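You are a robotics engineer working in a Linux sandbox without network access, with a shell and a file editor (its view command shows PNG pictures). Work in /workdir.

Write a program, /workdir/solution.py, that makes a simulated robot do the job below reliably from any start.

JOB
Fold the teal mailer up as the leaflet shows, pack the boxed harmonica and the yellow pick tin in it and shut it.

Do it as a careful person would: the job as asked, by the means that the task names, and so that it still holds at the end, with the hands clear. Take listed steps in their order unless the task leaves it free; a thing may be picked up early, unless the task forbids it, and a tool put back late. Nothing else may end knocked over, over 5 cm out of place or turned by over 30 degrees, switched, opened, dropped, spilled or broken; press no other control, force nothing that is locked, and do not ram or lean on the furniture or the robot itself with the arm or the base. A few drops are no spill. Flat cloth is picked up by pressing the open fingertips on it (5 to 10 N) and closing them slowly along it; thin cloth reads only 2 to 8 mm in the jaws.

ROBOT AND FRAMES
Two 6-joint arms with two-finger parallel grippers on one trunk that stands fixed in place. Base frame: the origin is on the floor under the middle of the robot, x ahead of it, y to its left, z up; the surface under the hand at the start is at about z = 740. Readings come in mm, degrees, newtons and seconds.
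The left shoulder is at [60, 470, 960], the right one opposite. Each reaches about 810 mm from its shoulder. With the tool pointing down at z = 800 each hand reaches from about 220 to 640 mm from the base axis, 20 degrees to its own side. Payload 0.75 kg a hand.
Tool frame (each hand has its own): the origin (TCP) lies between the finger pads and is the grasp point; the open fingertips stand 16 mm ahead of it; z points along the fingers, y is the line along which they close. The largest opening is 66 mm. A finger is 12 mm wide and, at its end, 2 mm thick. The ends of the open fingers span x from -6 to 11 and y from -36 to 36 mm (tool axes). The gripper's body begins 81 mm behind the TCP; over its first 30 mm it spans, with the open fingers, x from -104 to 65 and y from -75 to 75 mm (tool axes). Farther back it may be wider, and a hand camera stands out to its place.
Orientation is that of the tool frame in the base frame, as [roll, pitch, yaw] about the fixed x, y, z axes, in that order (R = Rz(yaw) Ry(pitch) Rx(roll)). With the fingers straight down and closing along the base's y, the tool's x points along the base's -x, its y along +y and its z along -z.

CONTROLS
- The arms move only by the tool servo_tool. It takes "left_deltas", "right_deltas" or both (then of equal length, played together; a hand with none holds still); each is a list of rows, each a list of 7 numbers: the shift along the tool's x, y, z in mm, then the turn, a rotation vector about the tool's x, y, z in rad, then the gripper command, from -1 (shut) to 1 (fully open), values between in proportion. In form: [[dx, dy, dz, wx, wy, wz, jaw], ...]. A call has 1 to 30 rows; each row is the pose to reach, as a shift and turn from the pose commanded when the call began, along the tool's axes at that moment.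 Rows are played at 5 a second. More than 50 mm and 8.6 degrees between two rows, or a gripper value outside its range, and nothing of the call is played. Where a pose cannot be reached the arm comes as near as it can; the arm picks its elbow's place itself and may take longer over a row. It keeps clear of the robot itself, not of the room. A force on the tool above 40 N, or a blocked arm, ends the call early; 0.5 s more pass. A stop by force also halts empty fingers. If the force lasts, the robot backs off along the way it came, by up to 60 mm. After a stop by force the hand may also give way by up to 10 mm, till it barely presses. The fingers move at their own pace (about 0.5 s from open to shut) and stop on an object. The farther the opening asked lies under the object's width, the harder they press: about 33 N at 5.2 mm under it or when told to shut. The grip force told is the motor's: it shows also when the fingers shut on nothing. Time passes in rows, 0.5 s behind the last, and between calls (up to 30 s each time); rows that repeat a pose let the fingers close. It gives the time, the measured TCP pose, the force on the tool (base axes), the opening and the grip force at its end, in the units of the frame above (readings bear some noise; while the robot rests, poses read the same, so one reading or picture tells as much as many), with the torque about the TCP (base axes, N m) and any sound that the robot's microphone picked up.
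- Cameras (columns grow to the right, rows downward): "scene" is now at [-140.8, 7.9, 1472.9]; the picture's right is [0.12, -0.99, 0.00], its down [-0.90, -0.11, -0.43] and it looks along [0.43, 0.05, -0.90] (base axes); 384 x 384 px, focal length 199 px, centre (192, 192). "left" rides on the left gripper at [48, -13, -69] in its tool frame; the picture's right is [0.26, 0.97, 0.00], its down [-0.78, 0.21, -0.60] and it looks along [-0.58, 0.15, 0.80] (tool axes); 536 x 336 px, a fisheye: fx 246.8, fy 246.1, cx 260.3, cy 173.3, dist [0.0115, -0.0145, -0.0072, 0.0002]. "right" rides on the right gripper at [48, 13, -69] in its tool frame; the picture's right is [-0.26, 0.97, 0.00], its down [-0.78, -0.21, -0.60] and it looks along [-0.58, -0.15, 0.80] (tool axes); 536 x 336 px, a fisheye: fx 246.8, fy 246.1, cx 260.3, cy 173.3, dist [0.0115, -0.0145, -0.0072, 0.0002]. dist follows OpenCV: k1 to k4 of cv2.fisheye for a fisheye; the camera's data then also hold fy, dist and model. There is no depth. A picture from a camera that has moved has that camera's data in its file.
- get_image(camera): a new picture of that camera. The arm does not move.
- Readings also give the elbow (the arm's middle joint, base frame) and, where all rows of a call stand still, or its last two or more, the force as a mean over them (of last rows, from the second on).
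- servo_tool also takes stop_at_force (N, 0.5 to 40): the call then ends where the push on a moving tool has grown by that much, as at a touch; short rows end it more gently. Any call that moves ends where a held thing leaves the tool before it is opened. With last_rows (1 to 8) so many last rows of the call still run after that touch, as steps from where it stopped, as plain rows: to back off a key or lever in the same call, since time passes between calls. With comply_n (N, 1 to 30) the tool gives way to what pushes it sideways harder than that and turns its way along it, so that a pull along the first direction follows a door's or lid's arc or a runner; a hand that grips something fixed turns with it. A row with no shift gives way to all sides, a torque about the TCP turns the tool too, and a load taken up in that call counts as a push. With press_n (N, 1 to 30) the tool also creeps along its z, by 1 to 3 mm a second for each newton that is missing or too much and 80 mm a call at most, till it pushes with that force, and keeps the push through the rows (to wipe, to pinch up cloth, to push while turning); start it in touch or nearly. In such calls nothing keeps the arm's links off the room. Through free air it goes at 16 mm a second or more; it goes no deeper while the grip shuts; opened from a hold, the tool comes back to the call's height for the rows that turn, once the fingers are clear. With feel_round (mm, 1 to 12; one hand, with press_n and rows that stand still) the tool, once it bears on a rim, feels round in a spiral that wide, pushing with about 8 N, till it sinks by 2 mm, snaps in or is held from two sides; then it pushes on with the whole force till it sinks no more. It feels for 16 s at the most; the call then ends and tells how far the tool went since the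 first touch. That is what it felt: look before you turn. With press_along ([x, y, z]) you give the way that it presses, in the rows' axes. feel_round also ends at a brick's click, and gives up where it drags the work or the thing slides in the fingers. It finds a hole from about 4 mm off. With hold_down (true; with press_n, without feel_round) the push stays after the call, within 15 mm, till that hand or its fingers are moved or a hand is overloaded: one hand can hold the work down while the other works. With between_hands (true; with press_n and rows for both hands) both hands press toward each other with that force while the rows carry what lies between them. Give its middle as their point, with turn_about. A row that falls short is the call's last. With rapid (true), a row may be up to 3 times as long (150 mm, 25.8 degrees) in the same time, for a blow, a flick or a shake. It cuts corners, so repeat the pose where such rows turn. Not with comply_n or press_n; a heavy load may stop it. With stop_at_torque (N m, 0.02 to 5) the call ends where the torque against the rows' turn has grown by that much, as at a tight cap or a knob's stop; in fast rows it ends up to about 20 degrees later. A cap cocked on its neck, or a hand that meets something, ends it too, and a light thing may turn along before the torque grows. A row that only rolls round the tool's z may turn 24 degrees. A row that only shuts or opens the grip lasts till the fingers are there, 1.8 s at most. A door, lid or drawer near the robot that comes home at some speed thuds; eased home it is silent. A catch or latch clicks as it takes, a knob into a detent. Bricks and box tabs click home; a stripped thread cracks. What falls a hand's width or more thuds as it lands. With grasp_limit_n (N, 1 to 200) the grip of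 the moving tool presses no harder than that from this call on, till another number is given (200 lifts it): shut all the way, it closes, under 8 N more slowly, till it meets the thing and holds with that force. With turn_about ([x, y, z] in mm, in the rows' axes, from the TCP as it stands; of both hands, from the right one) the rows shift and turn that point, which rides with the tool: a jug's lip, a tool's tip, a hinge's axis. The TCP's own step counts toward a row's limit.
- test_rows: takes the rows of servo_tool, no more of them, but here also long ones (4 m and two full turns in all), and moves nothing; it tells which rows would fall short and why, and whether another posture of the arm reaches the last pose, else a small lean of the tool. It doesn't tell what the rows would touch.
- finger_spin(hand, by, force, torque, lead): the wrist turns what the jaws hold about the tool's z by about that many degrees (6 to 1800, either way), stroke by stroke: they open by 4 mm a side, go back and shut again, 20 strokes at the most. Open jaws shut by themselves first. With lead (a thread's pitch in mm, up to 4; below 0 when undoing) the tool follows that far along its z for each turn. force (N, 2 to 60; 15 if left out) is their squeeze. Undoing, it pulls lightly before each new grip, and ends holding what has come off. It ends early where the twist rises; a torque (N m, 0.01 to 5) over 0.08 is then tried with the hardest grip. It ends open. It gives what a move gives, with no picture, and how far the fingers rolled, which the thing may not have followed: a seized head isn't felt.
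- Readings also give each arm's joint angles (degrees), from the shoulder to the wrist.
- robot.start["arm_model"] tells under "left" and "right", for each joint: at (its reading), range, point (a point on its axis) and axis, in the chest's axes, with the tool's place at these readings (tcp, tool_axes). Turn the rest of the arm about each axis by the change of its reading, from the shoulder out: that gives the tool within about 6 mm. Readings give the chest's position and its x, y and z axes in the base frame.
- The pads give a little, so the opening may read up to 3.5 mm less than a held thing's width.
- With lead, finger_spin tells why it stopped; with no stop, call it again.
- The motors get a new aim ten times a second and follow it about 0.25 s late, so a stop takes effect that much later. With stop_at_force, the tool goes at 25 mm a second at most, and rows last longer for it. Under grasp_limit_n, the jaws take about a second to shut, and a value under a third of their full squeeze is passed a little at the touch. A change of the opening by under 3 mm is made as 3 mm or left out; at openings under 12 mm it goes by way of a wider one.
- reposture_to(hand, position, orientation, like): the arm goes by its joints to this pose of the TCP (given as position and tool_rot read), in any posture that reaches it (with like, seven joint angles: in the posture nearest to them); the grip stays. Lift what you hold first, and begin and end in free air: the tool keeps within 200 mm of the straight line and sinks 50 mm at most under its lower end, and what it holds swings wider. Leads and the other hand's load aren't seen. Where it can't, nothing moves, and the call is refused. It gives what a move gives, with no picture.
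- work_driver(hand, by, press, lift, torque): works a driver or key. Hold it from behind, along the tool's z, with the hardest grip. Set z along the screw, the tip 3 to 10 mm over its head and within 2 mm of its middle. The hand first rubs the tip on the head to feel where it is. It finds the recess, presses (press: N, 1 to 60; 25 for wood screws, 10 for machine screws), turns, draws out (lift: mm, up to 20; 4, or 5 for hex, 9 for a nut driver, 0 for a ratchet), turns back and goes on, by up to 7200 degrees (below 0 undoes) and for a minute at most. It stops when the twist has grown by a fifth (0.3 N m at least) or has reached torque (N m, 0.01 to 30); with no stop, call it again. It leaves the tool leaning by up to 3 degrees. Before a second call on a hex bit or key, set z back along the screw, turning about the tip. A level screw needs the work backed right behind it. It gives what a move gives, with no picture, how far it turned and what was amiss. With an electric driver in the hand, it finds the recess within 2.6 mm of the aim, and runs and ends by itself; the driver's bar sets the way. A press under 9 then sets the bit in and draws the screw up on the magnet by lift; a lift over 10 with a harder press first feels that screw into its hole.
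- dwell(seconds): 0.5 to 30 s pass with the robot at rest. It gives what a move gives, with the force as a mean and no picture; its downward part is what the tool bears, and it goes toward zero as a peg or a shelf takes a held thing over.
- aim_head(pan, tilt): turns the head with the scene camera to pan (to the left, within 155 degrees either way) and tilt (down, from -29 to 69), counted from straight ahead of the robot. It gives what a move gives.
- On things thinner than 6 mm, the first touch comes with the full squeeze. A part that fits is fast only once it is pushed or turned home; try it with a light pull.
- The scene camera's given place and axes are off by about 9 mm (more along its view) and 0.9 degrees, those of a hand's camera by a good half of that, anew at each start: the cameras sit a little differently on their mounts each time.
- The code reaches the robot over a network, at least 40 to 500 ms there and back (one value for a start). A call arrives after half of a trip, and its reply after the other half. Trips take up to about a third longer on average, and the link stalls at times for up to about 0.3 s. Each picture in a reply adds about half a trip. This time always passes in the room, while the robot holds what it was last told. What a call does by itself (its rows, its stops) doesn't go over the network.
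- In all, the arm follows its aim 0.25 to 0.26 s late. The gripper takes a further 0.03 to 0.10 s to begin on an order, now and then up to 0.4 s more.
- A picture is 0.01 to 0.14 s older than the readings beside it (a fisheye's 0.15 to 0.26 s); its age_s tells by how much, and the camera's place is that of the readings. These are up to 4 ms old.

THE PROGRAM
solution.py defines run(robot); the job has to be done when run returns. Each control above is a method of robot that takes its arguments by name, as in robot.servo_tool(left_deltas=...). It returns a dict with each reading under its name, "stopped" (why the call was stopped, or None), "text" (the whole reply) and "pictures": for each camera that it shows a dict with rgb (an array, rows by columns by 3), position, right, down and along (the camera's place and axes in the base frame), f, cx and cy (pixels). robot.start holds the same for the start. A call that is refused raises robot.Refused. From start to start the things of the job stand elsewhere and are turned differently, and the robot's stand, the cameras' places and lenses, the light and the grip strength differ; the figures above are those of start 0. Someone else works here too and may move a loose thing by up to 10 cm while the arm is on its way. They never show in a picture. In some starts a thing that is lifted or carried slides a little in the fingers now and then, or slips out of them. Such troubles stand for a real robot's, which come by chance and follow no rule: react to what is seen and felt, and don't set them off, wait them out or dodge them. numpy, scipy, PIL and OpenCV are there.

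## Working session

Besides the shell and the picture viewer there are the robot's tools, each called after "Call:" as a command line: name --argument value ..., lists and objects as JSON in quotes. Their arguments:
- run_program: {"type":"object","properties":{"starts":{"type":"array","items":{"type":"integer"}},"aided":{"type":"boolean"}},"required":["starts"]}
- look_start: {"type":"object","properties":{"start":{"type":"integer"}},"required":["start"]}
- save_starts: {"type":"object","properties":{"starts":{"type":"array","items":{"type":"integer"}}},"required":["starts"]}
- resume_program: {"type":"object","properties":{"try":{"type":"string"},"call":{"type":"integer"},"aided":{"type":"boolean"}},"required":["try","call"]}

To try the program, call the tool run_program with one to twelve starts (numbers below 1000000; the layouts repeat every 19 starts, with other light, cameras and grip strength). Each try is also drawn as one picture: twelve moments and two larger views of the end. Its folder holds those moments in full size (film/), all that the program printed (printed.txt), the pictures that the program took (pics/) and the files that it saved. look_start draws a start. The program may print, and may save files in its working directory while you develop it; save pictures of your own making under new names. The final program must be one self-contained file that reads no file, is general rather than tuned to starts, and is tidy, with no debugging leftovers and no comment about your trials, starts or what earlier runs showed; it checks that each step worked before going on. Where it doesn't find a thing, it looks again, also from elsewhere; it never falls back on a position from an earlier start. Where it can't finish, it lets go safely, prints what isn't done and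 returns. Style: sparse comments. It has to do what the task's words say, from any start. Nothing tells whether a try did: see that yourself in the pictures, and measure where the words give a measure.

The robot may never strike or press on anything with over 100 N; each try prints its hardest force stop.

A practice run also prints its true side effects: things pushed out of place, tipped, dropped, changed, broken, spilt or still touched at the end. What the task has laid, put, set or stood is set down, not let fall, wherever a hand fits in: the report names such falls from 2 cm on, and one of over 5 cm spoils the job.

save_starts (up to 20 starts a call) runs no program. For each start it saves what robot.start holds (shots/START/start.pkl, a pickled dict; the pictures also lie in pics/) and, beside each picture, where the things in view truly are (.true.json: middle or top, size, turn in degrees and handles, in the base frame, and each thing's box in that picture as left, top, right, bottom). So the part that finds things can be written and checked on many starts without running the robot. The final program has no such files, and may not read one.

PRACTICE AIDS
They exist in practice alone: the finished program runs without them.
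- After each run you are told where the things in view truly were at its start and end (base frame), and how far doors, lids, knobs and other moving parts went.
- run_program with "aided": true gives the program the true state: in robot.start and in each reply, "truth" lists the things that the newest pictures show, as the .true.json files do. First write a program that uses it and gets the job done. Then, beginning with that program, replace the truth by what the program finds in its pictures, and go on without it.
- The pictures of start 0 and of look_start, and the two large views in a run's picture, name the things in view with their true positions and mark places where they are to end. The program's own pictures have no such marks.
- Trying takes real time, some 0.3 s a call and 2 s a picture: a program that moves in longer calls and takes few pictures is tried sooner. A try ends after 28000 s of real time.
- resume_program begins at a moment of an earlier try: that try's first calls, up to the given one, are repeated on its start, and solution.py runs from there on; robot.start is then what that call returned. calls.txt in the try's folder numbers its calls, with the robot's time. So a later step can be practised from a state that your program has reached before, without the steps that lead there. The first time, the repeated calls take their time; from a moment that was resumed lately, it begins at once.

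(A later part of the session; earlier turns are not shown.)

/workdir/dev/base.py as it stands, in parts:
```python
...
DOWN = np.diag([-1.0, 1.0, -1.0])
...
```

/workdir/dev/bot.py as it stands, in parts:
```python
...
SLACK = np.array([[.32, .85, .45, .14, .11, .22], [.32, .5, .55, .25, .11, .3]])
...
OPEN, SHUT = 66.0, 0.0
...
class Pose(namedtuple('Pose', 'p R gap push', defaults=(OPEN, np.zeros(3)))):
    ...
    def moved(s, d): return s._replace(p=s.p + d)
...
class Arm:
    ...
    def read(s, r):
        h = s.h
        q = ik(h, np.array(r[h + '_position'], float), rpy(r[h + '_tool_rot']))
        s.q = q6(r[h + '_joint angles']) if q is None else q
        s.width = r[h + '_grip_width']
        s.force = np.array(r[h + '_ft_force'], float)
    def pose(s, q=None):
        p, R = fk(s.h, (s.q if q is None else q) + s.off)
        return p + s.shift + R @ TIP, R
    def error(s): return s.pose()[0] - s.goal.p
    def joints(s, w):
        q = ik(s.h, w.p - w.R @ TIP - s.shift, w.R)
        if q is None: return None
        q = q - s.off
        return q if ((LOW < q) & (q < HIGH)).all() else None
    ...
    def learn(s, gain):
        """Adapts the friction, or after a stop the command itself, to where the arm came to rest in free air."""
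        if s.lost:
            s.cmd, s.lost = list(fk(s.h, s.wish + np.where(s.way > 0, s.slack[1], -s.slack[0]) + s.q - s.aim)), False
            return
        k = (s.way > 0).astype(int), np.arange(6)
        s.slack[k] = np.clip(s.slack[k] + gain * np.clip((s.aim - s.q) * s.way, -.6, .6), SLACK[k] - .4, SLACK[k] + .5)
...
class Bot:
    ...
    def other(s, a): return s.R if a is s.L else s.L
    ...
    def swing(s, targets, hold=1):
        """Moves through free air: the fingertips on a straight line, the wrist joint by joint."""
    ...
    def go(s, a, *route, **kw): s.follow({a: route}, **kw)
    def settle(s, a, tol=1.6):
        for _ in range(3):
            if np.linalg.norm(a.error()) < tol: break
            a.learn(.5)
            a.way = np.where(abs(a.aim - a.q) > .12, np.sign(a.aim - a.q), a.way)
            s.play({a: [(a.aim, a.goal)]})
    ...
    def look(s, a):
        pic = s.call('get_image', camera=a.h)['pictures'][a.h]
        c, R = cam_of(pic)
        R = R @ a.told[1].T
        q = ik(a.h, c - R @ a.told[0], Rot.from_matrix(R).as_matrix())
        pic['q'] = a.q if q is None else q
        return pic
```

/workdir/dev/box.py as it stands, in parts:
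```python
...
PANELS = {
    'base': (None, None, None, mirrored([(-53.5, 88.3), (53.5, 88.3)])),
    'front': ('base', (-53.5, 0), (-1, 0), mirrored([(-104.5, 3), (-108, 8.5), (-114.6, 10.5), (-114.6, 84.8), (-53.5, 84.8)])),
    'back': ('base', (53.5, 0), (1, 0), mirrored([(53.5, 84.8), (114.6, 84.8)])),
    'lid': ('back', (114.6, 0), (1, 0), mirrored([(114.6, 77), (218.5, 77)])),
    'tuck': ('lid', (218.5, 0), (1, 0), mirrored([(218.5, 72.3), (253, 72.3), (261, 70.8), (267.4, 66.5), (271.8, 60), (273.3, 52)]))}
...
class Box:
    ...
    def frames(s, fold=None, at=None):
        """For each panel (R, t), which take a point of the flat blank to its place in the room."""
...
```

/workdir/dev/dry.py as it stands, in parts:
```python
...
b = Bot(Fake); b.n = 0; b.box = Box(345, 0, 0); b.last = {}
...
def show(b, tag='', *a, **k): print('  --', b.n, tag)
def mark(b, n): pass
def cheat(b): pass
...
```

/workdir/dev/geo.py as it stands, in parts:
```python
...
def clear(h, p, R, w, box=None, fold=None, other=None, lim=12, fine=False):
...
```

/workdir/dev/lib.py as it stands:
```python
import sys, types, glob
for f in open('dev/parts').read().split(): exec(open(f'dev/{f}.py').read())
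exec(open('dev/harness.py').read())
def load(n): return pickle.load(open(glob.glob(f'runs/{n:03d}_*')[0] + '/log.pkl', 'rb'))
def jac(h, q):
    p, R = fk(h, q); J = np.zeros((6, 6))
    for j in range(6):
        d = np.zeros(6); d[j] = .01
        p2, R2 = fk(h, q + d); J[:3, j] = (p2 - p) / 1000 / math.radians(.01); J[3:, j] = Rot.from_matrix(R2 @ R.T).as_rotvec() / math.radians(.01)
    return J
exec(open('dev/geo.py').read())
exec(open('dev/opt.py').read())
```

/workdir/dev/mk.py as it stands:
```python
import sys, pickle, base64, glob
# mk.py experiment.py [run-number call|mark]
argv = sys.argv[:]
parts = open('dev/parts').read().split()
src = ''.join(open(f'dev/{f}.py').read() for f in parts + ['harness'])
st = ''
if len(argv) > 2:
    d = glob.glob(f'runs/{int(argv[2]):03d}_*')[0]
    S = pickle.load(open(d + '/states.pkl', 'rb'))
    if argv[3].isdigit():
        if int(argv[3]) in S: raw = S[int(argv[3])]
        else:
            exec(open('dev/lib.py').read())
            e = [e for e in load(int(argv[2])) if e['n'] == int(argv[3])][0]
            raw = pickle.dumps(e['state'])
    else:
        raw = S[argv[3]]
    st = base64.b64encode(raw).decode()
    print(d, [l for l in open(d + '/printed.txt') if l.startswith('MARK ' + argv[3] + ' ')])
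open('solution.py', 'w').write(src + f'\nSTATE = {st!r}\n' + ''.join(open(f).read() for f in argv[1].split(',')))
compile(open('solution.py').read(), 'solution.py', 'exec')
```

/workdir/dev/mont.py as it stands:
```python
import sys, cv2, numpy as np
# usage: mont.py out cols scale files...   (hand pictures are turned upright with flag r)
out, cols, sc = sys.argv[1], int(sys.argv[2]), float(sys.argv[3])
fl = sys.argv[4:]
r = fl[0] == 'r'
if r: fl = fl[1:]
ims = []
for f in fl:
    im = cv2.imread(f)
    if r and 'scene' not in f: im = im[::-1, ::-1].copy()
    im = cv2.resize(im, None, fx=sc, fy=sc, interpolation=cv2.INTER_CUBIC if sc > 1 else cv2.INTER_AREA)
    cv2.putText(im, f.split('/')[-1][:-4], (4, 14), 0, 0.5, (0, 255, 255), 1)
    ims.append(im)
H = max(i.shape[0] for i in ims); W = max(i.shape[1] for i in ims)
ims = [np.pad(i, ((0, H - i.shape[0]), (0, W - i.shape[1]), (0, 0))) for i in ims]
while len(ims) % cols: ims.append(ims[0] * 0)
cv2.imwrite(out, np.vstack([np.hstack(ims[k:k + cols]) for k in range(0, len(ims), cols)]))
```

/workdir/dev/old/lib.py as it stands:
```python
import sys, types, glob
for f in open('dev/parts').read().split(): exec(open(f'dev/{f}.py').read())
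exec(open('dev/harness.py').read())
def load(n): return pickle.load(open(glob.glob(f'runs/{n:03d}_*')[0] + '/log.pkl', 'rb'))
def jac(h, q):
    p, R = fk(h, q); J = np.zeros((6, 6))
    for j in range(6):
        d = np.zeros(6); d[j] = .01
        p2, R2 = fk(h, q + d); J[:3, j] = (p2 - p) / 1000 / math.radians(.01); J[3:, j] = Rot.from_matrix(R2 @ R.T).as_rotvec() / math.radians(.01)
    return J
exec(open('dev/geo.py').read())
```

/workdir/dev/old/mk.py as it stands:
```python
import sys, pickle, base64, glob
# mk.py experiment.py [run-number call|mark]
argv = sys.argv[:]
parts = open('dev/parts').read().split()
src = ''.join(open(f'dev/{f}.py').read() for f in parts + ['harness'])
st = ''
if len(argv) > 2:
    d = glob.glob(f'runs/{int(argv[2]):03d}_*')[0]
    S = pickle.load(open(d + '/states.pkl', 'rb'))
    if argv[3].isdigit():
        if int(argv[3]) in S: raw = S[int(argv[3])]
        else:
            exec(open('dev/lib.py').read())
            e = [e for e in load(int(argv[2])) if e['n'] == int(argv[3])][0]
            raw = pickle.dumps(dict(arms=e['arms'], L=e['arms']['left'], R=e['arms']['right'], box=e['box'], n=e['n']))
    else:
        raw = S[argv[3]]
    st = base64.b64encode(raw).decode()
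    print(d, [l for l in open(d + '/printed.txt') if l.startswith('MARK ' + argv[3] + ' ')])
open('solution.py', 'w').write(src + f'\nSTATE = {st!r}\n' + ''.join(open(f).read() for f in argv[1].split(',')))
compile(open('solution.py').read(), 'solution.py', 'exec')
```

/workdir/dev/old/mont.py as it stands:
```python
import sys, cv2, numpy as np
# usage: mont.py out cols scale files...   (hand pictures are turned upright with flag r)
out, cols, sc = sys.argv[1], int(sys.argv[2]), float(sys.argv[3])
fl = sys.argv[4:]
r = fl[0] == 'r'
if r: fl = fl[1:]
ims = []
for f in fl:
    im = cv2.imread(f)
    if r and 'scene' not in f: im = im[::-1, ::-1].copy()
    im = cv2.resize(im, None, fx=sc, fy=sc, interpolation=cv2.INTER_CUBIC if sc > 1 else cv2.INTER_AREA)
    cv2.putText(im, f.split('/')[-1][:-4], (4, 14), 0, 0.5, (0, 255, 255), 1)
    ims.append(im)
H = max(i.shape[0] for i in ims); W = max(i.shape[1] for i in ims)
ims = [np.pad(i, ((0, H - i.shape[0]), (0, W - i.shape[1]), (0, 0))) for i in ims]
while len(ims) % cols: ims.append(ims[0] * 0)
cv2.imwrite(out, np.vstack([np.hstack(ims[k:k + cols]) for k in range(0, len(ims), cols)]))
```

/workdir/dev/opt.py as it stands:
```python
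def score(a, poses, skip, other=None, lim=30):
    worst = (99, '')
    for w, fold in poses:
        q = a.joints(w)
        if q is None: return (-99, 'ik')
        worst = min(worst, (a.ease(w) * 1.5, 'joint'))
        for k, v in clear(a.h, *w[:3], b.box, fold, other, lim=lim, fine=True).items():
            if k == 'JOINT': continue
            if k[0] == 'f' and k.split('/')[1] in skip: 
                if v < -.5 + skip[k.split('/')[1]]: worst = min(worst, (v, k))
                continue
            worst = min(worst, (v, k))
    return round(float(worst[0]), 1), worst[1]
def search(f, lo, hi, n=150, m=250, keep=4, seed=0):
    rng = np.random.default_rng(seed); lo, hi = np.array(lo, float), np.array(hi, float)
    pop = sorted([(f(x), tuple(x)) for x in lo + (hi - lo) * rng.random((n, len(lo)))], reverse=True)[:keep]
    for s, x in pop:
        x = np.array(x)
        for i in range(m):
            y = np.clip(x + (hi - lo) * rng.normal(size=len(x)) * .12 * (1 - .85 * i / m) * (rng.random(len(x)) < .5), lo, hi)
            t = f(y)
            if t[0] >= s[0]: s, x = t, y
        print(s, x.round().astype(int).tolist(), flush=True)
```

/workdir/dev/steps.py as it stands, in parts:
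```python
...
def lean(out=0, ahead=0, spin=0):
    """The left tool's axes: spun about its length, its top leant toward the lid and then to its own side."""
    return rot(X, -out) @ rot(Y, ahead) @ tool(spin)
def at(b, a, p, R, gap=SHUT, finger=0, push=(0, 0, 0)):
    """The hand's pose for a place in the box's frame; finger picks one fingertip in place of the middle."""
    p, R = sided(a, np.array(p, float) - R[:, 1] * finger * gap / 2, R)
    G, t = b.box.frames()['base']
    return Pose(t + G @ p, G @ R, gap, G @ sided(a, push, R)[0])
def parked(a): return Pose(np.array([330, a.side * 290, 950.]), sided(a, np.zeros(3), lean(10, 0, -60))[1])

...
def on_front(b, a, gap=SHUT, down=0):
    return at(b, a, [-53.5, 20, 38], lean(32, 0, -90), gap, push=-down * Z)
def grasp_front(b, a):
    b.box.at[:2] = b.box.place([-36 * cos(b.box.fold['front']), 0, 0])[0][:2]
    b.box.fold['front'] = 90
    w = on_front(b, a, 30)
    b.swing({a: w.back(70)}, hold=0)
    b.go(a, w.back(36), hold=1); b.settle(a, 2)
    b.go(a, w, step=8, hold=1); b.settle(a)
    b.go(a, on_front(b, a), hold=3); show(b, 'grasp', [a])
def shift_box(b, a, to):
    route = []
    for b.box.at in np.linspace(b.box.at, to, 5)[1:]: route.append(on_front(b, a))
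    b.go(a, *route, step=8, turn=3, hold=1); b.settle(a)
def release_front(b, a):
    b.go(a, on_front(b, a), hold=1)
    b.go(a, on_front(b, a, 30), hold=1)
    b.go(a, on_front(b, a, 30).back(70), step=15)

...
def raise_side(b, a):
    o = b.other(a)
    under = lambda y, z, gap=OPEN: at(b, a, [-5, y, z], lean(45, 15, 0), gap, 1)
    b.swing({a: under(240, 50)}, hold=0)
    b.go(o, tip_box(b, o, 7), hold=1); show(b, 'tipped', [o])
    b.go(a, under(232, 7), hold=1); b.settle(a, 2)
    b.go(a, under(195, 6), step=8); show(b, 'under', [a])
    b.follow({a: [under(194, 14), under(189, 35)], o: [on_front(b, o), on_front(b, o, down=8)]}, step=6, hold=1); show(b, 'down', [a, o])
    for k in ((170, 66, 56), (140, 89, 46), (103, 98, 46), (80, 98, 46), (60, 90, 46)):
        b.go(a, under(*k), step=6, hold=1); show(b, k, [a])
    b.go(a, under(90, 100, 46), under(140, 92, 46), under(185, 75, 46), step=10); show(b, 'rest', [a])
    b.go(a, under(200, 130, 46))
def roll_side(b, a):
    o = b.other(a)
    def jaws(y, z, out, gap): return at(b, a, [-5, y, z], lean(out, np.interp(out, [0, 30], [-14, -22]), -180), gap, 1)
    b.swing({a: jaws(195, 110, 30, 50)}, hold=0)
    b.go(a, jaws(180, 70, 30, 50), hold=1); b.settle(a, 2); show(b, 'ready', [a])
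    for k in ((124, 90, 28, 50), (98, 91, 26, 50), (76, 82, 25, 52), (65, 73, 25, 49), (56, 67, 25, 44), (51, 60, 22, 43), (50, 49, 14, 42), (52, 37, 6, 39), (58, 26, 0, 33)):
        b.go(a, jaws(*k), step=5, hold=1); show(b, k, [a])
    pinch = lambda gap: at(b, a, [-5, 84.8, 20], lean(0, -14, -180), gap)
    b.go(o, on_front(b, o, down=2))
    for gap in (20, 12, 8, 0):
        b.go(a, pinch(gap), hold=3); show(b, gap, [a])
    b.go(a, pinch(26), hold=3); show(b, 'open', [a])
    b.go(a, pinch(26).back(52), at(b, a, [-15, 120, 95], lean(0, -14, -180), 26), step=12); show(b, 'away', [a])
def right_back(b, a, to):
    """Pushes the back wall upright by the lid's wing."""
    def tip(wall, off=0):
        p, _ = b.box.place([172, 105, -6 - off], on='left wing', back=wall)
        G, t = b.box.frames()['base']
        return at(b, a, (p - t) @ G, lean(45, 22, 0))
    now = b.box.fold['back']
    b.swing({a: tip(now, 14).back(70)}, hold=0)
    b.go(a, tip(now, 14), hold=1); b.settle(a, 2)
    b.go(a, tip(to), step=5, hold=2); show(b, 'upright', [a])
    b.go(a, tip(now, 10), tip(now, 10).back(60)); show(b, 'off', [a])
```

```bash
cd /workdir; python3 - <<'E'
s=open('/workdir/dev/steps.py').read()
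old=s[s.index("def roll_side"):s.index("def right_back")]
new='''def roll_side(b, a):
    o = b.other(a)
    def jaws(y, z, out, gap): return at(b, a, [-5, y, z], lean(out, np.interp(out, [0, 30], [-14, -22]), -180), gap, 1)
    b.swing({a: jaws(185, 115, 30, 50)}, hold=0)
    b.go(a, jaws(175, 72, 30, 50), hold=1); b.settle(a, 2); show(b, 'ready', [a])
    b.go(a, *[jaws(*k) for k in ((124, 90, 28, 50), (98, 91, 26, 50), (76, 82, 25, 52), (65, 73, 25, 49))], step=5); show(b, 'over', [a])
    b.go(a, *[jaws(*k) for k in ((56, 67, 25, 44), (51, 60, 22, 43), (50, 49, 14, 42), (52, 37, 6, 39), (58, 26, 0, 33))], step=5); show(b, 'down', [a])
    pinch = lambda gap: at(b, a, [-5, 84.8, 20], lean(0, -14, -180), gap)
    b.go(o, on_front(b, o, down=2))
    for gap in (20, 12, 0):
        b.go(a, pinch(gap), hold=3); show(b, gap, [a])
    b.go(a, pinch(24), hold=2); show(b, 'open', [a])
    top = lambda z, force=0, gap=SHUT: at(b, a, [-5, 84.8, z], lean(5, -14, -180), gap, push=-force * Z)
    b.go(a, top(80, gap=24), step=12, hold=1); a.learn(.3)
    b.go(a, top(74), hold=3); b.settle(a); show(b, 'near', [a])
    b.go(a, top(65), top(65, 16), step=3, hold=2); show(b, 'press', [a])
    b.go(a, top(66), top(80), top(95).moved(at(b, a, [0, 30, 0], DOWN).p - at(b, a, [0, 0, 0], DOWN).p)); show(b, 'off', [a])
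'''
s=s.replace(old,new)
s=s.replace("under = lambda y, z, gap=OPEN: at(b, a, [-5, y, z], lean(45, 15, 0), gap, 1)","under = lambda y, z, gap=OPEN: at(b, a, [-15, y, z], lean(50, 10, 0), gap, 1)")
s=s.replace("""    for k in ((170, 66, 56), (140, 89, 46), (103, 98, 46), (80, 98, 46), (60, 90, 46)):
        b.go(a, under(*k), step=6, hold=1); show(b, k, [a])
""","""    b.go(a, *[under(*k) for k in ((170, 66, 56), (140, 89, 46), (103, 98, 46), (80, 98, 46), (62, 91, 46))], step=6, hold=2); show(b, 'up', [a])
""")
open('/workdir/dev/steps.py','w').write(s)
E
cat > dev/e2.py <<'E'
def park(b): b.swing({a: parked(a) for a in b.arms.values()})
def view(b, a, p=(0, 115, 110), R=lean(30, 0, -90)):
    b.swing({a: at(b, a, p, R)}, hold=2); b.look(a)
def main(b):
    a, o = b.L, b.R
    release_front(b, a); b.swing({a: parked(a)}); cheat(b)
    grasp_front(b, o); shift_box(b, o, (392, -38 * a.side, 18 * a.side)); show(b, 'held', [o]); mark(b, 'held')
    raise_side(b, a); mark(b, 'raised')
    roll_side(b, a); mark(b, 'rolled')
    view(b, a); release_front(b, o); park(b); cheat(b); mark(b, 'walls')
E
cat > /tmp/pre.py <<'E'
b.box=Box(392,38,-18); b.box.fold.update(front=90,back=89); LIM=10
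for n in PANELS:
    if 'ear' in n or n in ('right outer','right top','right inner'): b.box.fold[n]=90
b.L.goal=on_front(b,b.L); b.L.aim=b.L.joints(b.L.goal)
exec(open('dev/e2.py').read()); main(b)
E
python3 dev/dry.py "$(cat /tmp/pre.py)" | grep -v '^  --'; python3 dev/mk.py dev/e2.py 43 pressed
```

```text
9 shift_box r 17 {'r:cam/front': 6, 'r:cam/right front ear': 9, 'r:cam/right top': 6, 'r:cam/right inner': 6}
19 roll_side l 3 {'l:mount/plate': 10}
27 roll_side l 6 {'l:rail/omount': 5}
28 roll_side l 4 {'l:rail/omount': 6}
29 roll_side l 9 {'l:rail/omount': 6}
30 roll_side l 7 {'l:rail/omount': 6}
runs/043_start4 ['MARK pressed 232\n']
```

```bash
cd /workdir; sed -i 's/lean(5, -14, -180), gap, push/lean(12, -14, -180), gap, push/' dev/steps.py; python3 dev/dry.py "$(cat /tmp/pre.py)" | grep -v '^  --'; python3 dev/mk.py dev/e2.py 43 pressed
```

```text
9 shift_box r 17 {'r:cam/front': 6, 'r:cam/right front ear': 9, 'r:cam/right top': 6, 'r:cam/right inner': 6}
19 roll_side l 3 {'l:mount/plate': 10}
27 roll_side l 6 {'l:rail/omount': 13}
28 roll_side l 4 {'l:rail/omount': 15}
29 roll_side l 9 {'l:rail/omount': 15}
30 roll_side l 7 {'l:rail/omount': 16}
runs/043_start4 ['MARK pressed 232\n']
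```

Call:
resume_program --try "043_start4" --call 232 --aided true

```text
start 4: the program ran to its end; ended at 635 s after 20 calls; force stops 1, the hardest at 45 N; side effects: fan box front is still touched; picture: runs/044_start4/film.png
truly, at the start (base frame, mm): teal mailer middle [334.0, 8.0, 741.0], turned -81.0 degrees; boxed harmonica middle [427.0, 414.0, 750.0], turned -150.0 degrees; teal mailer inside top [338.0, 9.0, 743.0], turned -81.0 degrees; yellow pick tin middle [335.0, -280.0, 748.0], turned -90.0 degrees; teal mailer right front ear middle [269.0, -111.0, 741.0], turned to -0.0 degrees (shut 90.0, open 0.0); teal mailer left inner wall middle [306.0, 192.0, 741.0], turned to 0.0 degrees (shut 90.0, open 0.0); teal mailer left wall top middle [311.0, 160.0, 741.0], turned to 0.0 degrees (shut 90.0, open 0.0); teal mailer front wall middle [252.0, -4.0, 741.0], turned to 0.0 degrees (shut 90.0, open 0.0); teal mailer right outer wall middle [352.0, -109.0, 741.0], turned to -0.0 degrees (shut 90.0, open 0.0); teal mailer left back ear middle [399.0, 128.0, 741.0], turned to 0.0 degrees (shut 90.0, open 0.0); teal mailer left outer wall middle [316.0, 126.0, 741.0], turned to -0.0 degrees (shut 90.0, open 0.0); teal mailer right wall top middle [358.0, -143.0, 741.0], turned to 0.0 degrees (shut 90.0, open 0.0); teal mailer right inner wall middle [363.0, -176.0, 741.0], turned to 0.0 degrees (shut 90.0, open 0.0); teal mailer left lid wing middle [484.0, 132.0, 741.0], turned to 0.0 degrees (shut 90.0, open 0.0); teal mailer right back ear middle [432.0, -86.0, 741.0], turned to 0.0 degrees (shut 90.0, open 0.0); teal mailer left front ear middle [236.0, 103.0, 741.0], turned to -0.0 degrees (shut 90.0, open 0.0)
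truly, at the end (base frame, mm): teal mailer middle [388.0, -43.0, 753.0], turned -73.0 degrees; boxed harmonica middle [427.0, 414.0, 750.0], turned -150.0 degrees; teal mailer inside top [392.0, -42.0, 754.0], turned -73.0 degrees; yellow pick tin middle [335.0, -280.0, 748.0], turned -90.0 degrees; teal mailer left inner wall middle [332.0, 133.0, 776.0], turned to 0.2 degrees (shut 90.0, open 0.0); teal mailer front wall middle [338.0, -62.0, 783.0], turned to 90.0 degrees (shut 90.0, open 0.0); teal mailer left wall top middle [342.0, 102.0, 771.0], turned to 0.5 degrees (shut 90.0, open 0.0); teal mailer right front ear middle [386.0, -136.0, 772.0], turned to 89.5 degrees (shut 90.0, open 0.0); teal mailer right inner wall middle [413.0, -124.0, 775.0], turned to 98.6 degrees (shut 90.0, open 0.0); teal mailer right wall top middle [416.0, -130.0, 804.0], turned to 80.7 degrees (shut 90.0, open 0.0); teal mailer right outer wall middle [416.0, -130.0, 773.0], turned to 89.6 degrees (shut 90.0, open 0.0); teal mailer left outer wall middle [352.0, 70.0, 767.0], turned to 0.5 degrees (shut 90.0, open 0.0); teal mailer back wall middle [441.0, -30.0, 782.0], turned to 88.2 degrees (shut 90.0, open 0.0); teal mailer left front ear middle [336.0, 23.0, 792.0], turned to 94.5 degrees (shut 90.0, open 0.0); teal mailer left back ear middle [392.0, 47.0, 792.0], turned to 81.5 degrees (shut 90.0, open 0.0); teal mailer lid middle [448.0, -38.0, 864.0], turned to -0.0 degrees (shut 90.0, open 0.0)
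truly, parts that move: teal mailer right front ear turns from 90 (shut) to 0 (open) degrees: -0 at the start, -0 to 89.5 on the way, 89.5 at the end; teal mailer left inner wall turns from 90 (shut) to 0 (open) degrees: 0 at the start, 0 to 0.2 on the way, 0.2 at the end; teal mailer left wall top turns from 90 (shut) to 0 (open) degrees: 0 at the start, 0 to 0.5 on the way, 0.5 at the end; teal mailer front wall turns from 90 (shut) to 0 (open) degrees: 0 at the start, 0 to 90 on the way, 90 at the end; teal mailer right outer wall turns from 90 (shut) to 0 (open) degrees: -0 at the start, -0 to 89.8 on the way, 89.6 at the end; teal mailer left back ear turns from 90 (shut) to 0 (open) degrees: 0 at the start, 0 to 81.5 on the way, 81.5 at the end; teal mailer left outer wall turns from 90 (shut) to 0 (open) degrees: -0 at the start, -0 to 0.7 on the way, 0.5 at the end; teal mailer right wall top turns from 90 (shut) to 0 (open) degrees: 0 at the start, 0 to 80.7 on the way, 80.7 at the end
242 grasp r:[-55 -22  37] e[-1.4 -1.9 -1.1] w1.7 B=88.1 F=89.6 Lbe=81.5 Lfe=94.5 Ri=98.6 Ro=89.6 Rt=80.7 box=(391.8, 41.7, 0.0, -18.0, 0.0) boxed =(427.0, 414.0, 750.0, -150.0) yellow=(335.0, -280.0, 748.0, -90.0)
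245 held r:[-54 -21  39] e[-0.7 -1.1  0.7] w1.7 box=(389.8, -37.3, 1.0, 18.0, 0.0)
MARK held 245
247 tipped r:[-54 -25  46] e[-0.7  0.  -1.3] w1.7 box=(388.8, -38.3, 11.0, 17.0, 7.0)
TEXT 252 ['stops so far: 1, the hardest at 45 N', 'stopped in row 5 (left hand): the force on the tool passed its limit at 45 N (the readings are from after the stop); the commanded pose is now the measured one']
"solution.py", line 680, in run
    try: main(b)
         ~~~~^^^
  File "solution.py", line 694, in main
    raise_side(b, a); mark(b, 'raised')
    ~~~~~~~~~~^^^^^^
  File "solution.py", line 583, in raise_side
    b.go(a, under(195, 6), step=8); show(b, 'under', [a])
    ~~~~^^^^^^^^^^^^^^^^^^^^^^^^^^
  File "solution.py", line 298, in go
    def go(s, a, *route, **kw): s.follow({a: route}, **kw)
                                ~~~~~~~~^^^^^^^^^^^^^^^^^^
  File "solution.py", line 297, in follow
    s.play({a: path + path[-1:] * hold for a, path in paths.items()}, **kw)
    ~~~~~~^^^^^^^^^^^^^^^^^^^^^^^^^^^^^^^^^^^^^^^^^^^^^^^^^^^^^^^^^^^^^^^^^
  File "solution.py", line 271, in play
    raise Trouble(stop)
<run_path>.Trouble: stopped in row 5 (left hand): the force on the tool passed its limit at 45 N (the readings are from after the stop); the commanded pose is now the measured one
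```

```bash
cd /workdir; cat > /tmp/a.py <<'E'
exec(open('dev/lib.py').read())
L=load(44)
for e in L[-6:]:
    a=e['state']['L']; r=e['r']; a.read(r); G,t=e['state']['box'].frames()['base']
    print(e['n'], len(e['kw'].get('left_deltas',[])), ((a.pose()[0]-t)@G).round(), (a.error()@G).round(1), a.q.round(1), (a.q-a.aim).round(1), r['left_ft_force'], r['left_torque'], a.lost)
    print(clear('left',*a.pose(),66,e['state']['box'],lim=25))
E
python3 /tmp/a.py; ls runs/044_start4/film | tail -1;  python3 dev/mont.py v/m.png 1 2 runs/044_start4/film/$(ls runs/044_start4/film | tail -1)
```

```text
247 0 [-14. 225.  68.] [ 1.1  6.5 -7.5] [ 28.4  19.  137.8 107.6  38.8 -52.1] [-0.4  0.5  0.5 -0.2 -0.9 -0.2] [0.6, 1.1, 3.4] [-0.06, -0.08, -0.1] False
{}
248 3 [-12. 218.  28.] [ 2.7  6.8 -4.1] [ 29.1  28.3 135.7 117.   41.1 -63. ] [-0.8  0.1  0.7  0.1 -0.5 -0.2] [-7.0, 9.4, 14.9] [0.5, 0.28, -0.03] False
{}
249 1 [-13. 213.  31.] [ 2.2  2.7 -1.6] [ 29.6  28.1 135.3 116.9  40.9 -62.6] [-0.3 -0.1  0.2 -0.  -0.6  0.1] [-1.7, 2.6, -7.0] [-0.03, -0.03, 0.03] False
{}
250 1 [-13. 213.  30.] [ 1.6  1.8 -2.5] [ 29.7  28.4 135.2 117.4  41.2 -63.3] [-0.2  0.2  0.1  0.5 -0.4 -0.5] [-2.7, 3.8, 5.7] [0.15, 0.05, 0.04] False
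{}
251 1 [-15. 212.  32.] [ 0.2  1.3 -0.4] [ 29.8  28.  135.1 116.3  41.2 -62.5] [-0.1 -0.2  0.  -0.7 -0.3  0.3] [-2.0, 1.6, -5.8] [0.11, -0.09, 0.02] False
{}
252 5 [ -7. 190.  29.] [ 8.2 16.5 -2.7] [ 31.9  29.8 130.7 116.6  38.8 -58.6] [-2.5 -0.6  1.9 -1.   0.1 -0.6] [4.9, -3.9, -3.6] [0.09, 0.03, 0.07] False
{'f+/left inner': -2}
11_635s.png
```

View /workdir/v/m.png

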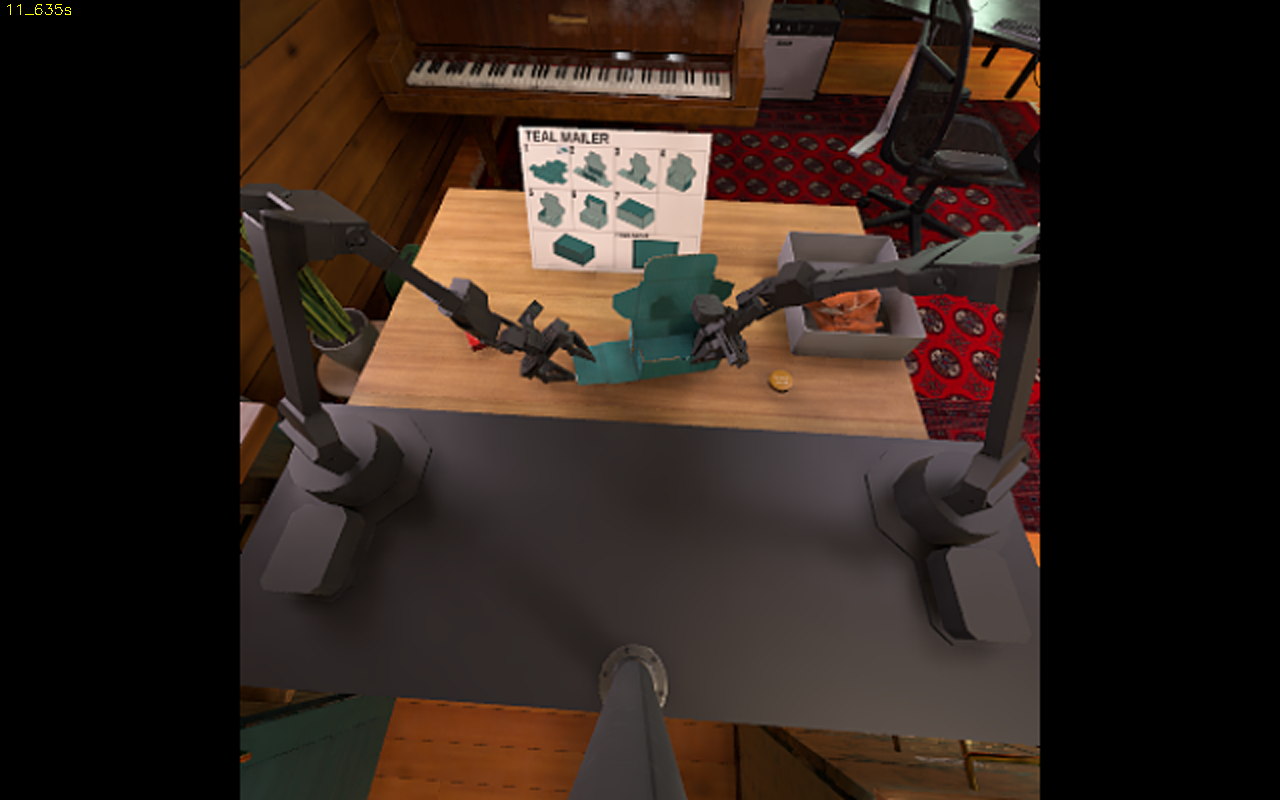

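```bash
cd /workdir; cat > /tmp/a.py <<'E'
exec(open('dev/lib.py').read())
print(SLACK)
for n in (36,39,41,44):
    L=load(n); e=L[-7]
    for k in 'LR': print(n,k,(e['state'][k].slack-SLACK).round(2).tolist())
L=load(44)
for e in L[:-4]:
    a=e['state']['L']; r=e['r']; a.read(r)
    if 'left_deltas' in e['kw']: print(e['n'], len(e['kw'].get('left_deltas',[])), a.error().round(1), (a.q-a.aim).round(1), a.way.astype(int), a.q.round())
E
python3 /tmp/a.py
```

```text
[[0.32 0.85 0.45 0.14 0.11 0.22]
 [0.32 0.5  0.55 0.25 0.11 0.3 ]]
36 L [[-0.05, -0.04, -0.06, -0.02, 0.01, 0.14], [0.11, 0.23, 0.19, 0.07, -0.04, -0.08]]
36 R [[-0.1, -0.06, -0.12, 0.18, -0.0, -0.16], [-0.04, -0.01, 0.26, -0.22, 0.12, 0.49]]
39 L [[-0.05, -0.13, -0.12, -0.0, 0.04, 0.1], [0.05, 0.23, 0.14, 0.11, -0.15, -0.1]]
39 R [[-0.21, -0.09, -0.0, 0.25, 0.04, -0.16], [0.04, 0.19, 0.09, -0.25, 0.05, 0.47]]
41 L [[-0.05, -0.13, -0.12, -0.0, 0.04, 0.1], [0.05, 0.23, 0.14, 0.11, -0.15, -0.1]]
41 R [[-0.21, -0.06, -0.1, 0.19, 0.19, -0.18], [0.02, 0.03, 0.14, -0.15, -0.0, 0.32]]
44 L [[-0.09, -0.06, -0.12, -0.15, 0.04, 0.1], [0.05, 0.23, 0.05, 0.11, -0.11, -0.17]]
44 R [[-0.16, -0.38, -0.11, 0.1, 0.4, -0.08], [0.24, 0.24, 0.06, 0.04, -0.03, 0.22]]
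233 2 [ 2.2  1.8 -0.2] [-0.2 -0.1  0.1 -0.3 -0.2  0.6] [ 1 -1 -1  1  1  1] [  41.   34.  100.   51.   40. -102.]
234 2 [2.1 1.2 0.6] [-0.2 -0.1  0.1 -0.  -0.2  0.5] [ 1 -1 -1  1  1  1] [  41.   34.  100.   52.   40. -102.]
235 5 [ 0.4  6.2 -7.8] [-0.4  0.4  0.7 -0.6 -0.6  0.6] [-1 -1  1 -1  1  1] [ 36.  26. 103.  46.  47. -98.]
236 17 [ 0.4  3.8 -3.7] [-0.2  0.3  0.4 -0.8 -0.2  0.3] [-1 -1  1 -1  1  1] [ 27.  -6. 117.  14.  65. -37.]
246 20 [-0.6  6.4 -6.6] [-0.5  0.4  0.5 -0.2 -0.7 -0.3] [ 1  1  1  1 -1 -1] [ 28.  19. 138. 108.  39. -52.]
248 3 [ 0.5  7.3 -4.1] [-0.8  0.1  0.7  0.1 -0.5 -0.2] [ 1  1 -1  1  1 -1] [ 29.  28. 136. 117.  41. -63.]
```

```bash
cd /workdir && ls dev && wc -l dev/*.py && cat dev/base.py dev/cam.py dev/vis.py
```

```text
base.py
bot.py
box.py
cal.py
cam.py
dry.py
e1.py
e2.py
fitsag.py
geo.py
harness.py
lib.py
mk.py
mont.py
old
opt.py
parts
steps.py
top.py
vis.py
   48 dev/base.py
  158 dev/bot.py
   38 dev/box.py
   66 dev/cal.py
   23 dev/cam.py
   35 dev/dry.py
    9 dev/e1.py
   10 dev/e2.py
   25 dev/fitsag.py
   88 dev/geo.py
   69 dev/harness.py
   12 dev/lib.py
   21 dev/mk.py
   17 dev/mont.py
   23 dev/opt.py
  194 dev/steps.py
   16 dev/top.py
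   88 dev/vis.py
  940 total
import math, pickle, re
from collections import namedtuple
import numpy as np
import cv2
from scipy.spatial.transform import Rotation as Rot

def rpy(a): return Rot.from_euler('xyz', a, degrees=True).as_matrix()
def rot(axis, deg):
    axis = np.asarray(axis, float)
    return cv2.Rodrigues(axis / np.linalg.norm(axis) * math.radians(deg))[0]
X, Y, Z = np.eye(3)
DOWN = np.diag([-1.0, 1.0, -1.0])
def tool(yaw=0, pitch=0, roll=0):
    return rot(Z, yaw) @ rot(Y, pitch) @ rot(X, roll) @ DOWN
def rotvec(R): return Rot.from_matrix(R).as_rotvec()
def ang(Ra, Rb): return math.degrees(np.linalg.norm(rotvec(Ra.T @ Rb)))
def sin(deg): return math.sin(math.radians(deg))
def cos(deg): return math.cos(math.radians(deg))
SIDE = {'left': 1, 'right': -1}
TOOL0 = np.array([[0, 0, 1.0], [0, 1, 0], [-1, 0, 0]])
def fk(h, q, full=False):
    s = SIDE[h]
    R1 = rot(Z, -s * q[0]) @ rot(Y, q[1])
    sh = np.array([60, 470 * s, 960.0])
    el = sh + R1 @ [59.55, 0, 300]
    R3 = R1 @ rot(Y, q[2] - 90)
    wr = el + 300 * R3[:, 0]
    R = R3 @ rot(X, -s * q[3]) @ rot(Y, q[4]) @ rot(X, -s * q[5]) @ TOOL0
    p = wr + 199.7 * R[:, 2]
    return (p, R, el, wr) if full else (p, R)
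def ik(h, p, R):
    s = SIDE[h]
    w = np.asarray(p, float) - 199.7 * R[:, 2] - [60, 470 * s, 960.0]
    yaw = math.degrees(math.atan2(w[1], w[0]))
    r, d, L = math.hypot(w[0], w[1]), np.linalg.norm(w), math.hypot(59.55, 300)
    c = (d * d - L * L - 300 ** 2) / (2 * L * 300)
    if c > 1: return None
    e = math.acos(c)
    a = math.degrees(math.atan2(r, w[2]) - math.atan2(300 * math.sin(e), L + 300 * math.cos(e)))
    off = math.degrees(math.atan2(59.55, 300))
    q1, q2 = a - off, math.degrees(e) + off
    M = (rot(Z, yaw) @ rot(Y, q1 + q2 - 90)).T @ R @ TOOL0.T
    q4 = math.degrees(math.acos(np.clip(M[0, 0], -1, 1)))
    q3 = math.degrees(math.atan2(M[1, 0], -M[2, 0]))
    q5 = math.degrees(math.atan2(M[0, 1], M[0, 2]))
    return np.array([-s * yaw, q1, q2, -s * q3, q4, -s * q5])
def q6(q): return np.array([q[0], q[1], q[3], q[4], q[5], q[6]], float)


def cam_of(pic):
    return np.array(pic['position'], float), np.array([pic['right'], pic['down'], pic['along']], float).T
def project(pic, P):
    """P in the camera's axes -> pixels"""
    P = np.asarray(P, float)
    if 'dist' not in pic:
        return np.stack([pic['cx'] + pic['f'] * P[..., 0] / P[..., 2], pic['cy'] + pic['f'] * P[..., 1] / P[..., 2]], -1)
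    r = np.hypot(P[..., 0], P[..., 1]) + 1e-9
    t = np.arctan2(r, P[..., 2]); k = pic['dist']; t2 = np.minimum(t * t, 2.2)
    d = t * (1 + t2 * (k[0] + t2 * (k[1] + t2 * (k[2] + t2 * k[3])))) / r
    return np.stack([pic['cx'] + pic['f'] * d * P[..., 0], pic['cy'] + pic['fy'] * d * P[..., 1]], -1)
def rays(pic, uv):
    uv = np.asarray(uv, float)
    a = (uv[..., 0] - pic['cx']) / pic['f']; b = (uv[..., 1] - pic['cy']) / pic.get('fy', pic['f'])
    if 'dist' not in pic:
        v = np.stack([a, b, np.ones_like(a)], -1)
        return v / np.linalg.norm(v, axis=-1, keepdims=True)
    d = np.hypot(a, b) + 1e-9; t = d.copy(); k = pic['dist']
    for _ in range(8):
        t2 = np.minimum(t * t, 2.2)
        t = d / (1 + t2 * (k[0] + t2 * (k[1] + t2 * (k[2] + t2 * k[3]))))
    return np.stack([np.sin(t) * a / d, np.sin(t) * b / d, np.cos(t)], -1)

from scipy.optimize import least_squares
from scipy.ndimage import map_coordinates

def sample(img, uv):
    return map_coordinates(img, [uv[..., 1], uv[..., 0]], order=1, mode='nearest')
def rodr(v): return cv2.Rodrigues(np.asarray(v, float))[0]
def normals(pic, c, R, P, T, O):
    uv = project(pic, (P - c) @ R)
    t = project(pic, (P + .1 * T - c) @ R) - uv
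    o = project(pic, (P + .1 * O - c) @ R) - uv
    n = np.stack([t[:, 1], -t[:, 0]], 1)
    n /= np.linalg.norm(n, axis=1)[:, None] + 1e-12
    return uv, n * np.where((n * o).sum(1) < 0, -1, 1)[:, None]

def mount(h):
    s = SIDE[h]
    r = np.array([0.256 * s, 0.9667, 0]); a = np.array([-0.5768, 0.1528 * s, 0.8025])
    r /= np.linalg.norm(r); a -= r * (a @ r); a /= np.linalg.norm(a)
    return np.array([48, -13 * s, -69.]), np.array([r, np.cross(a, r), a]).T
def finger_edges(w):
    P, T, O = [], [], []
    for s in (1, -1):
        y = w / 2
        for k in np.linspace(2, 50, 17): P.append([-1.23 - .365 * k, s * (y + .102 * k), 15.7 - k]); T.append([-.365, s * .102, -1]); O.append(-X)
        for k in np.linspace(2, 30, 15): P.append([8.5 + .204 * k, s * (y + 2.25 + .426 * k), 15.7 - k]); T.append([.204, s * .426, -1]); O.append(X)
        for k in np.linspace(.7, 6.6, 8): P.append([k, s * y, 15.7]); T.append(X); O.append(Z)
    return np.array(P), np.array(T), np.array(O)
def fit_mount(h, pics, w=66):
    c0, R0 = mount(h); pic = pics[0]
    P, T, O = finger_edges(w)
    V = np.mean([p['rgb'].max(2).astype(np.float32) for p in pics], 0)
    L = np.log(cv2.GaussianBlur(V, (0, 0), 1) + 20); V = cv2.GaussianBlur(V, (0, 0), .7)
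    n = normals(pic, c0, R0, P, T, O)[1][::2]
    a = np.arange(-14, 14.1, 1.)
    g = np.stack(np.meshgrid(a, a, a), -1).reshape(-1, 1, 3)
    uv = project(pic, (P[::2] - c0 - g) @ R0)
    sc = np.clip(sample(L, uv + 2.5 * n) - sample(L, uv - 2.5 * n), -.3, .5).mean(1)
    x = np.r_[g[sc.argmax(), 0], 0, 0, 0]
    pose = lambda x: (c0 + x[:3], rodr(x[3:] / 400) @ R0)
    for rng in (6, 3, 2):
        uv, n = normals(pic, *pose(x), P, T, O)
        s = np.arange(-rng - 1, rng + 1.01, .2)
        v = sample(V, uv[:, None] + n[:, None] * s[None, :, None])
        g = v[:, 10:] - v[:, :-10]; k = g.argmax(1); ok = (g.max(1) > 12) & (k > 0) & (k < g.shape[1] - 1)
        t = uv + n * s[5:-5][k][:, None]
        def res(x):
            c, R = pose(x)
            return np.r_[((project(pic, (P - c) @ R) - t) * n).sum(1) * ok, x * [.05, .05, .05, .2, .2, .2]]
        x = least_squares(res, x, loss='cauchy', f_scale=.5).x
    return pose(x), np.mean(ok & (abs(res(x)[:len(P)]) < 1))

OUTLINE = [[(-114.7, 12), (-114.7, 84)], [(-113, 87), (-111.5, 110), (-98, 134), (-61, 134)], [(-55, 137), (-55, 148)],
           [(-51.5, 152), (-48, 216), (-38, 216)], [(-18, 216), (18, 216)], [(38, 216), (48, 216), (51.5, 152)], [(55, 148), (55, 137)],
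           [(61, 134), (98, 134), (111.5, 110), (112.5, 94)], [(124, 96), (131, 106), (140, 114.5), (150, 121.7), (162, 129), (194, 129), (211.5, 80)],
           [(222, 72.3), (253, 72.3), (261, 70.8), (267.4, 66.5), (271.8, 60), (273.3, 52), (273.3, 0)]]
def outline(ds=4):
    P, T = [], []
    for line in OUTLINE:
        for a, b in zip(np.array(line), np.array(line)[1:]):
            L = np.linalg.norm(b - a); n = max(1, int(L / ds))
            for k in range(n):
                p = a + (b - a) * (k + .5) / n; t = (b - a) / L
                P += [[p[0], p[1], 3], [p[0], -p[1], 3]]; T += [[t[0], t[1], 0], [-t[0], t[1], 0]]
    return np.array(P), np.array(T), np.cross(Z, T)
def tealness(rgb):
    f = cv2.GaussianBlur(rgb.astype(np.float32), (0, 0), 0.7)
    return ((f[..., 1] + f[..., 2]) / 2 - f[..., 0]) / (f.sum(2) + 40)
def fit_flat(pic, c, R, sched=(45, 30, 20, 12, 8, 5, 4, 3), keep=None):
    P, T, O = outline()
    if keep is not None:
        k = keep(P); P, T, O = P[k], T[k], O[k]
    G = tealness(pic['rgb'])
    for w in sched:
        Q = P.copy(); Q[((c - P) * O).sum(1) > 0, 2] = 1.5
        uv, n = normals(pic, c, R, Q, T, O)
        s = np.arange(-w - 3, w + 3.01, .25)
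        S = uv[:, None] + n[:, None] * s[None, :, None]
        v = sample(G, S) * ((S >= 0) & (S <= [535, 335])).all(-1)
        g = (v[:, 8:-16] - v[:, 16:-8]) * ((v[:, :-24] > 0.05) & (v[:, 24:] < -0.05))
        ok = g.max(1) > 0.04
        t = uv + n * s[12:-12][g.argmax(1)][:, None]
        if ok.sum() < 20: return c, R, 0, None
        def res(x): return ((project(pic, (Q[ok] - c - x[:3]) @ (rodr(x[3:] / 300) @ R)) - t[ok]) * n[ok]).sum(1)
        x = least_squares(lambda x: np.r_[res(x), x * 0.1], np.zeros(6), loss='soft_l1', f_scale=max(w / 8, .5)).x
        e = res(x); c = c + x[:3]; R = rodr(x[3:] / 300) @ R
    good = abs(e) < 1.2
    return c, R, good.sum(), (Q[ok][good], t[ok][good], n[ok][good], np.median(abs(e)))
```

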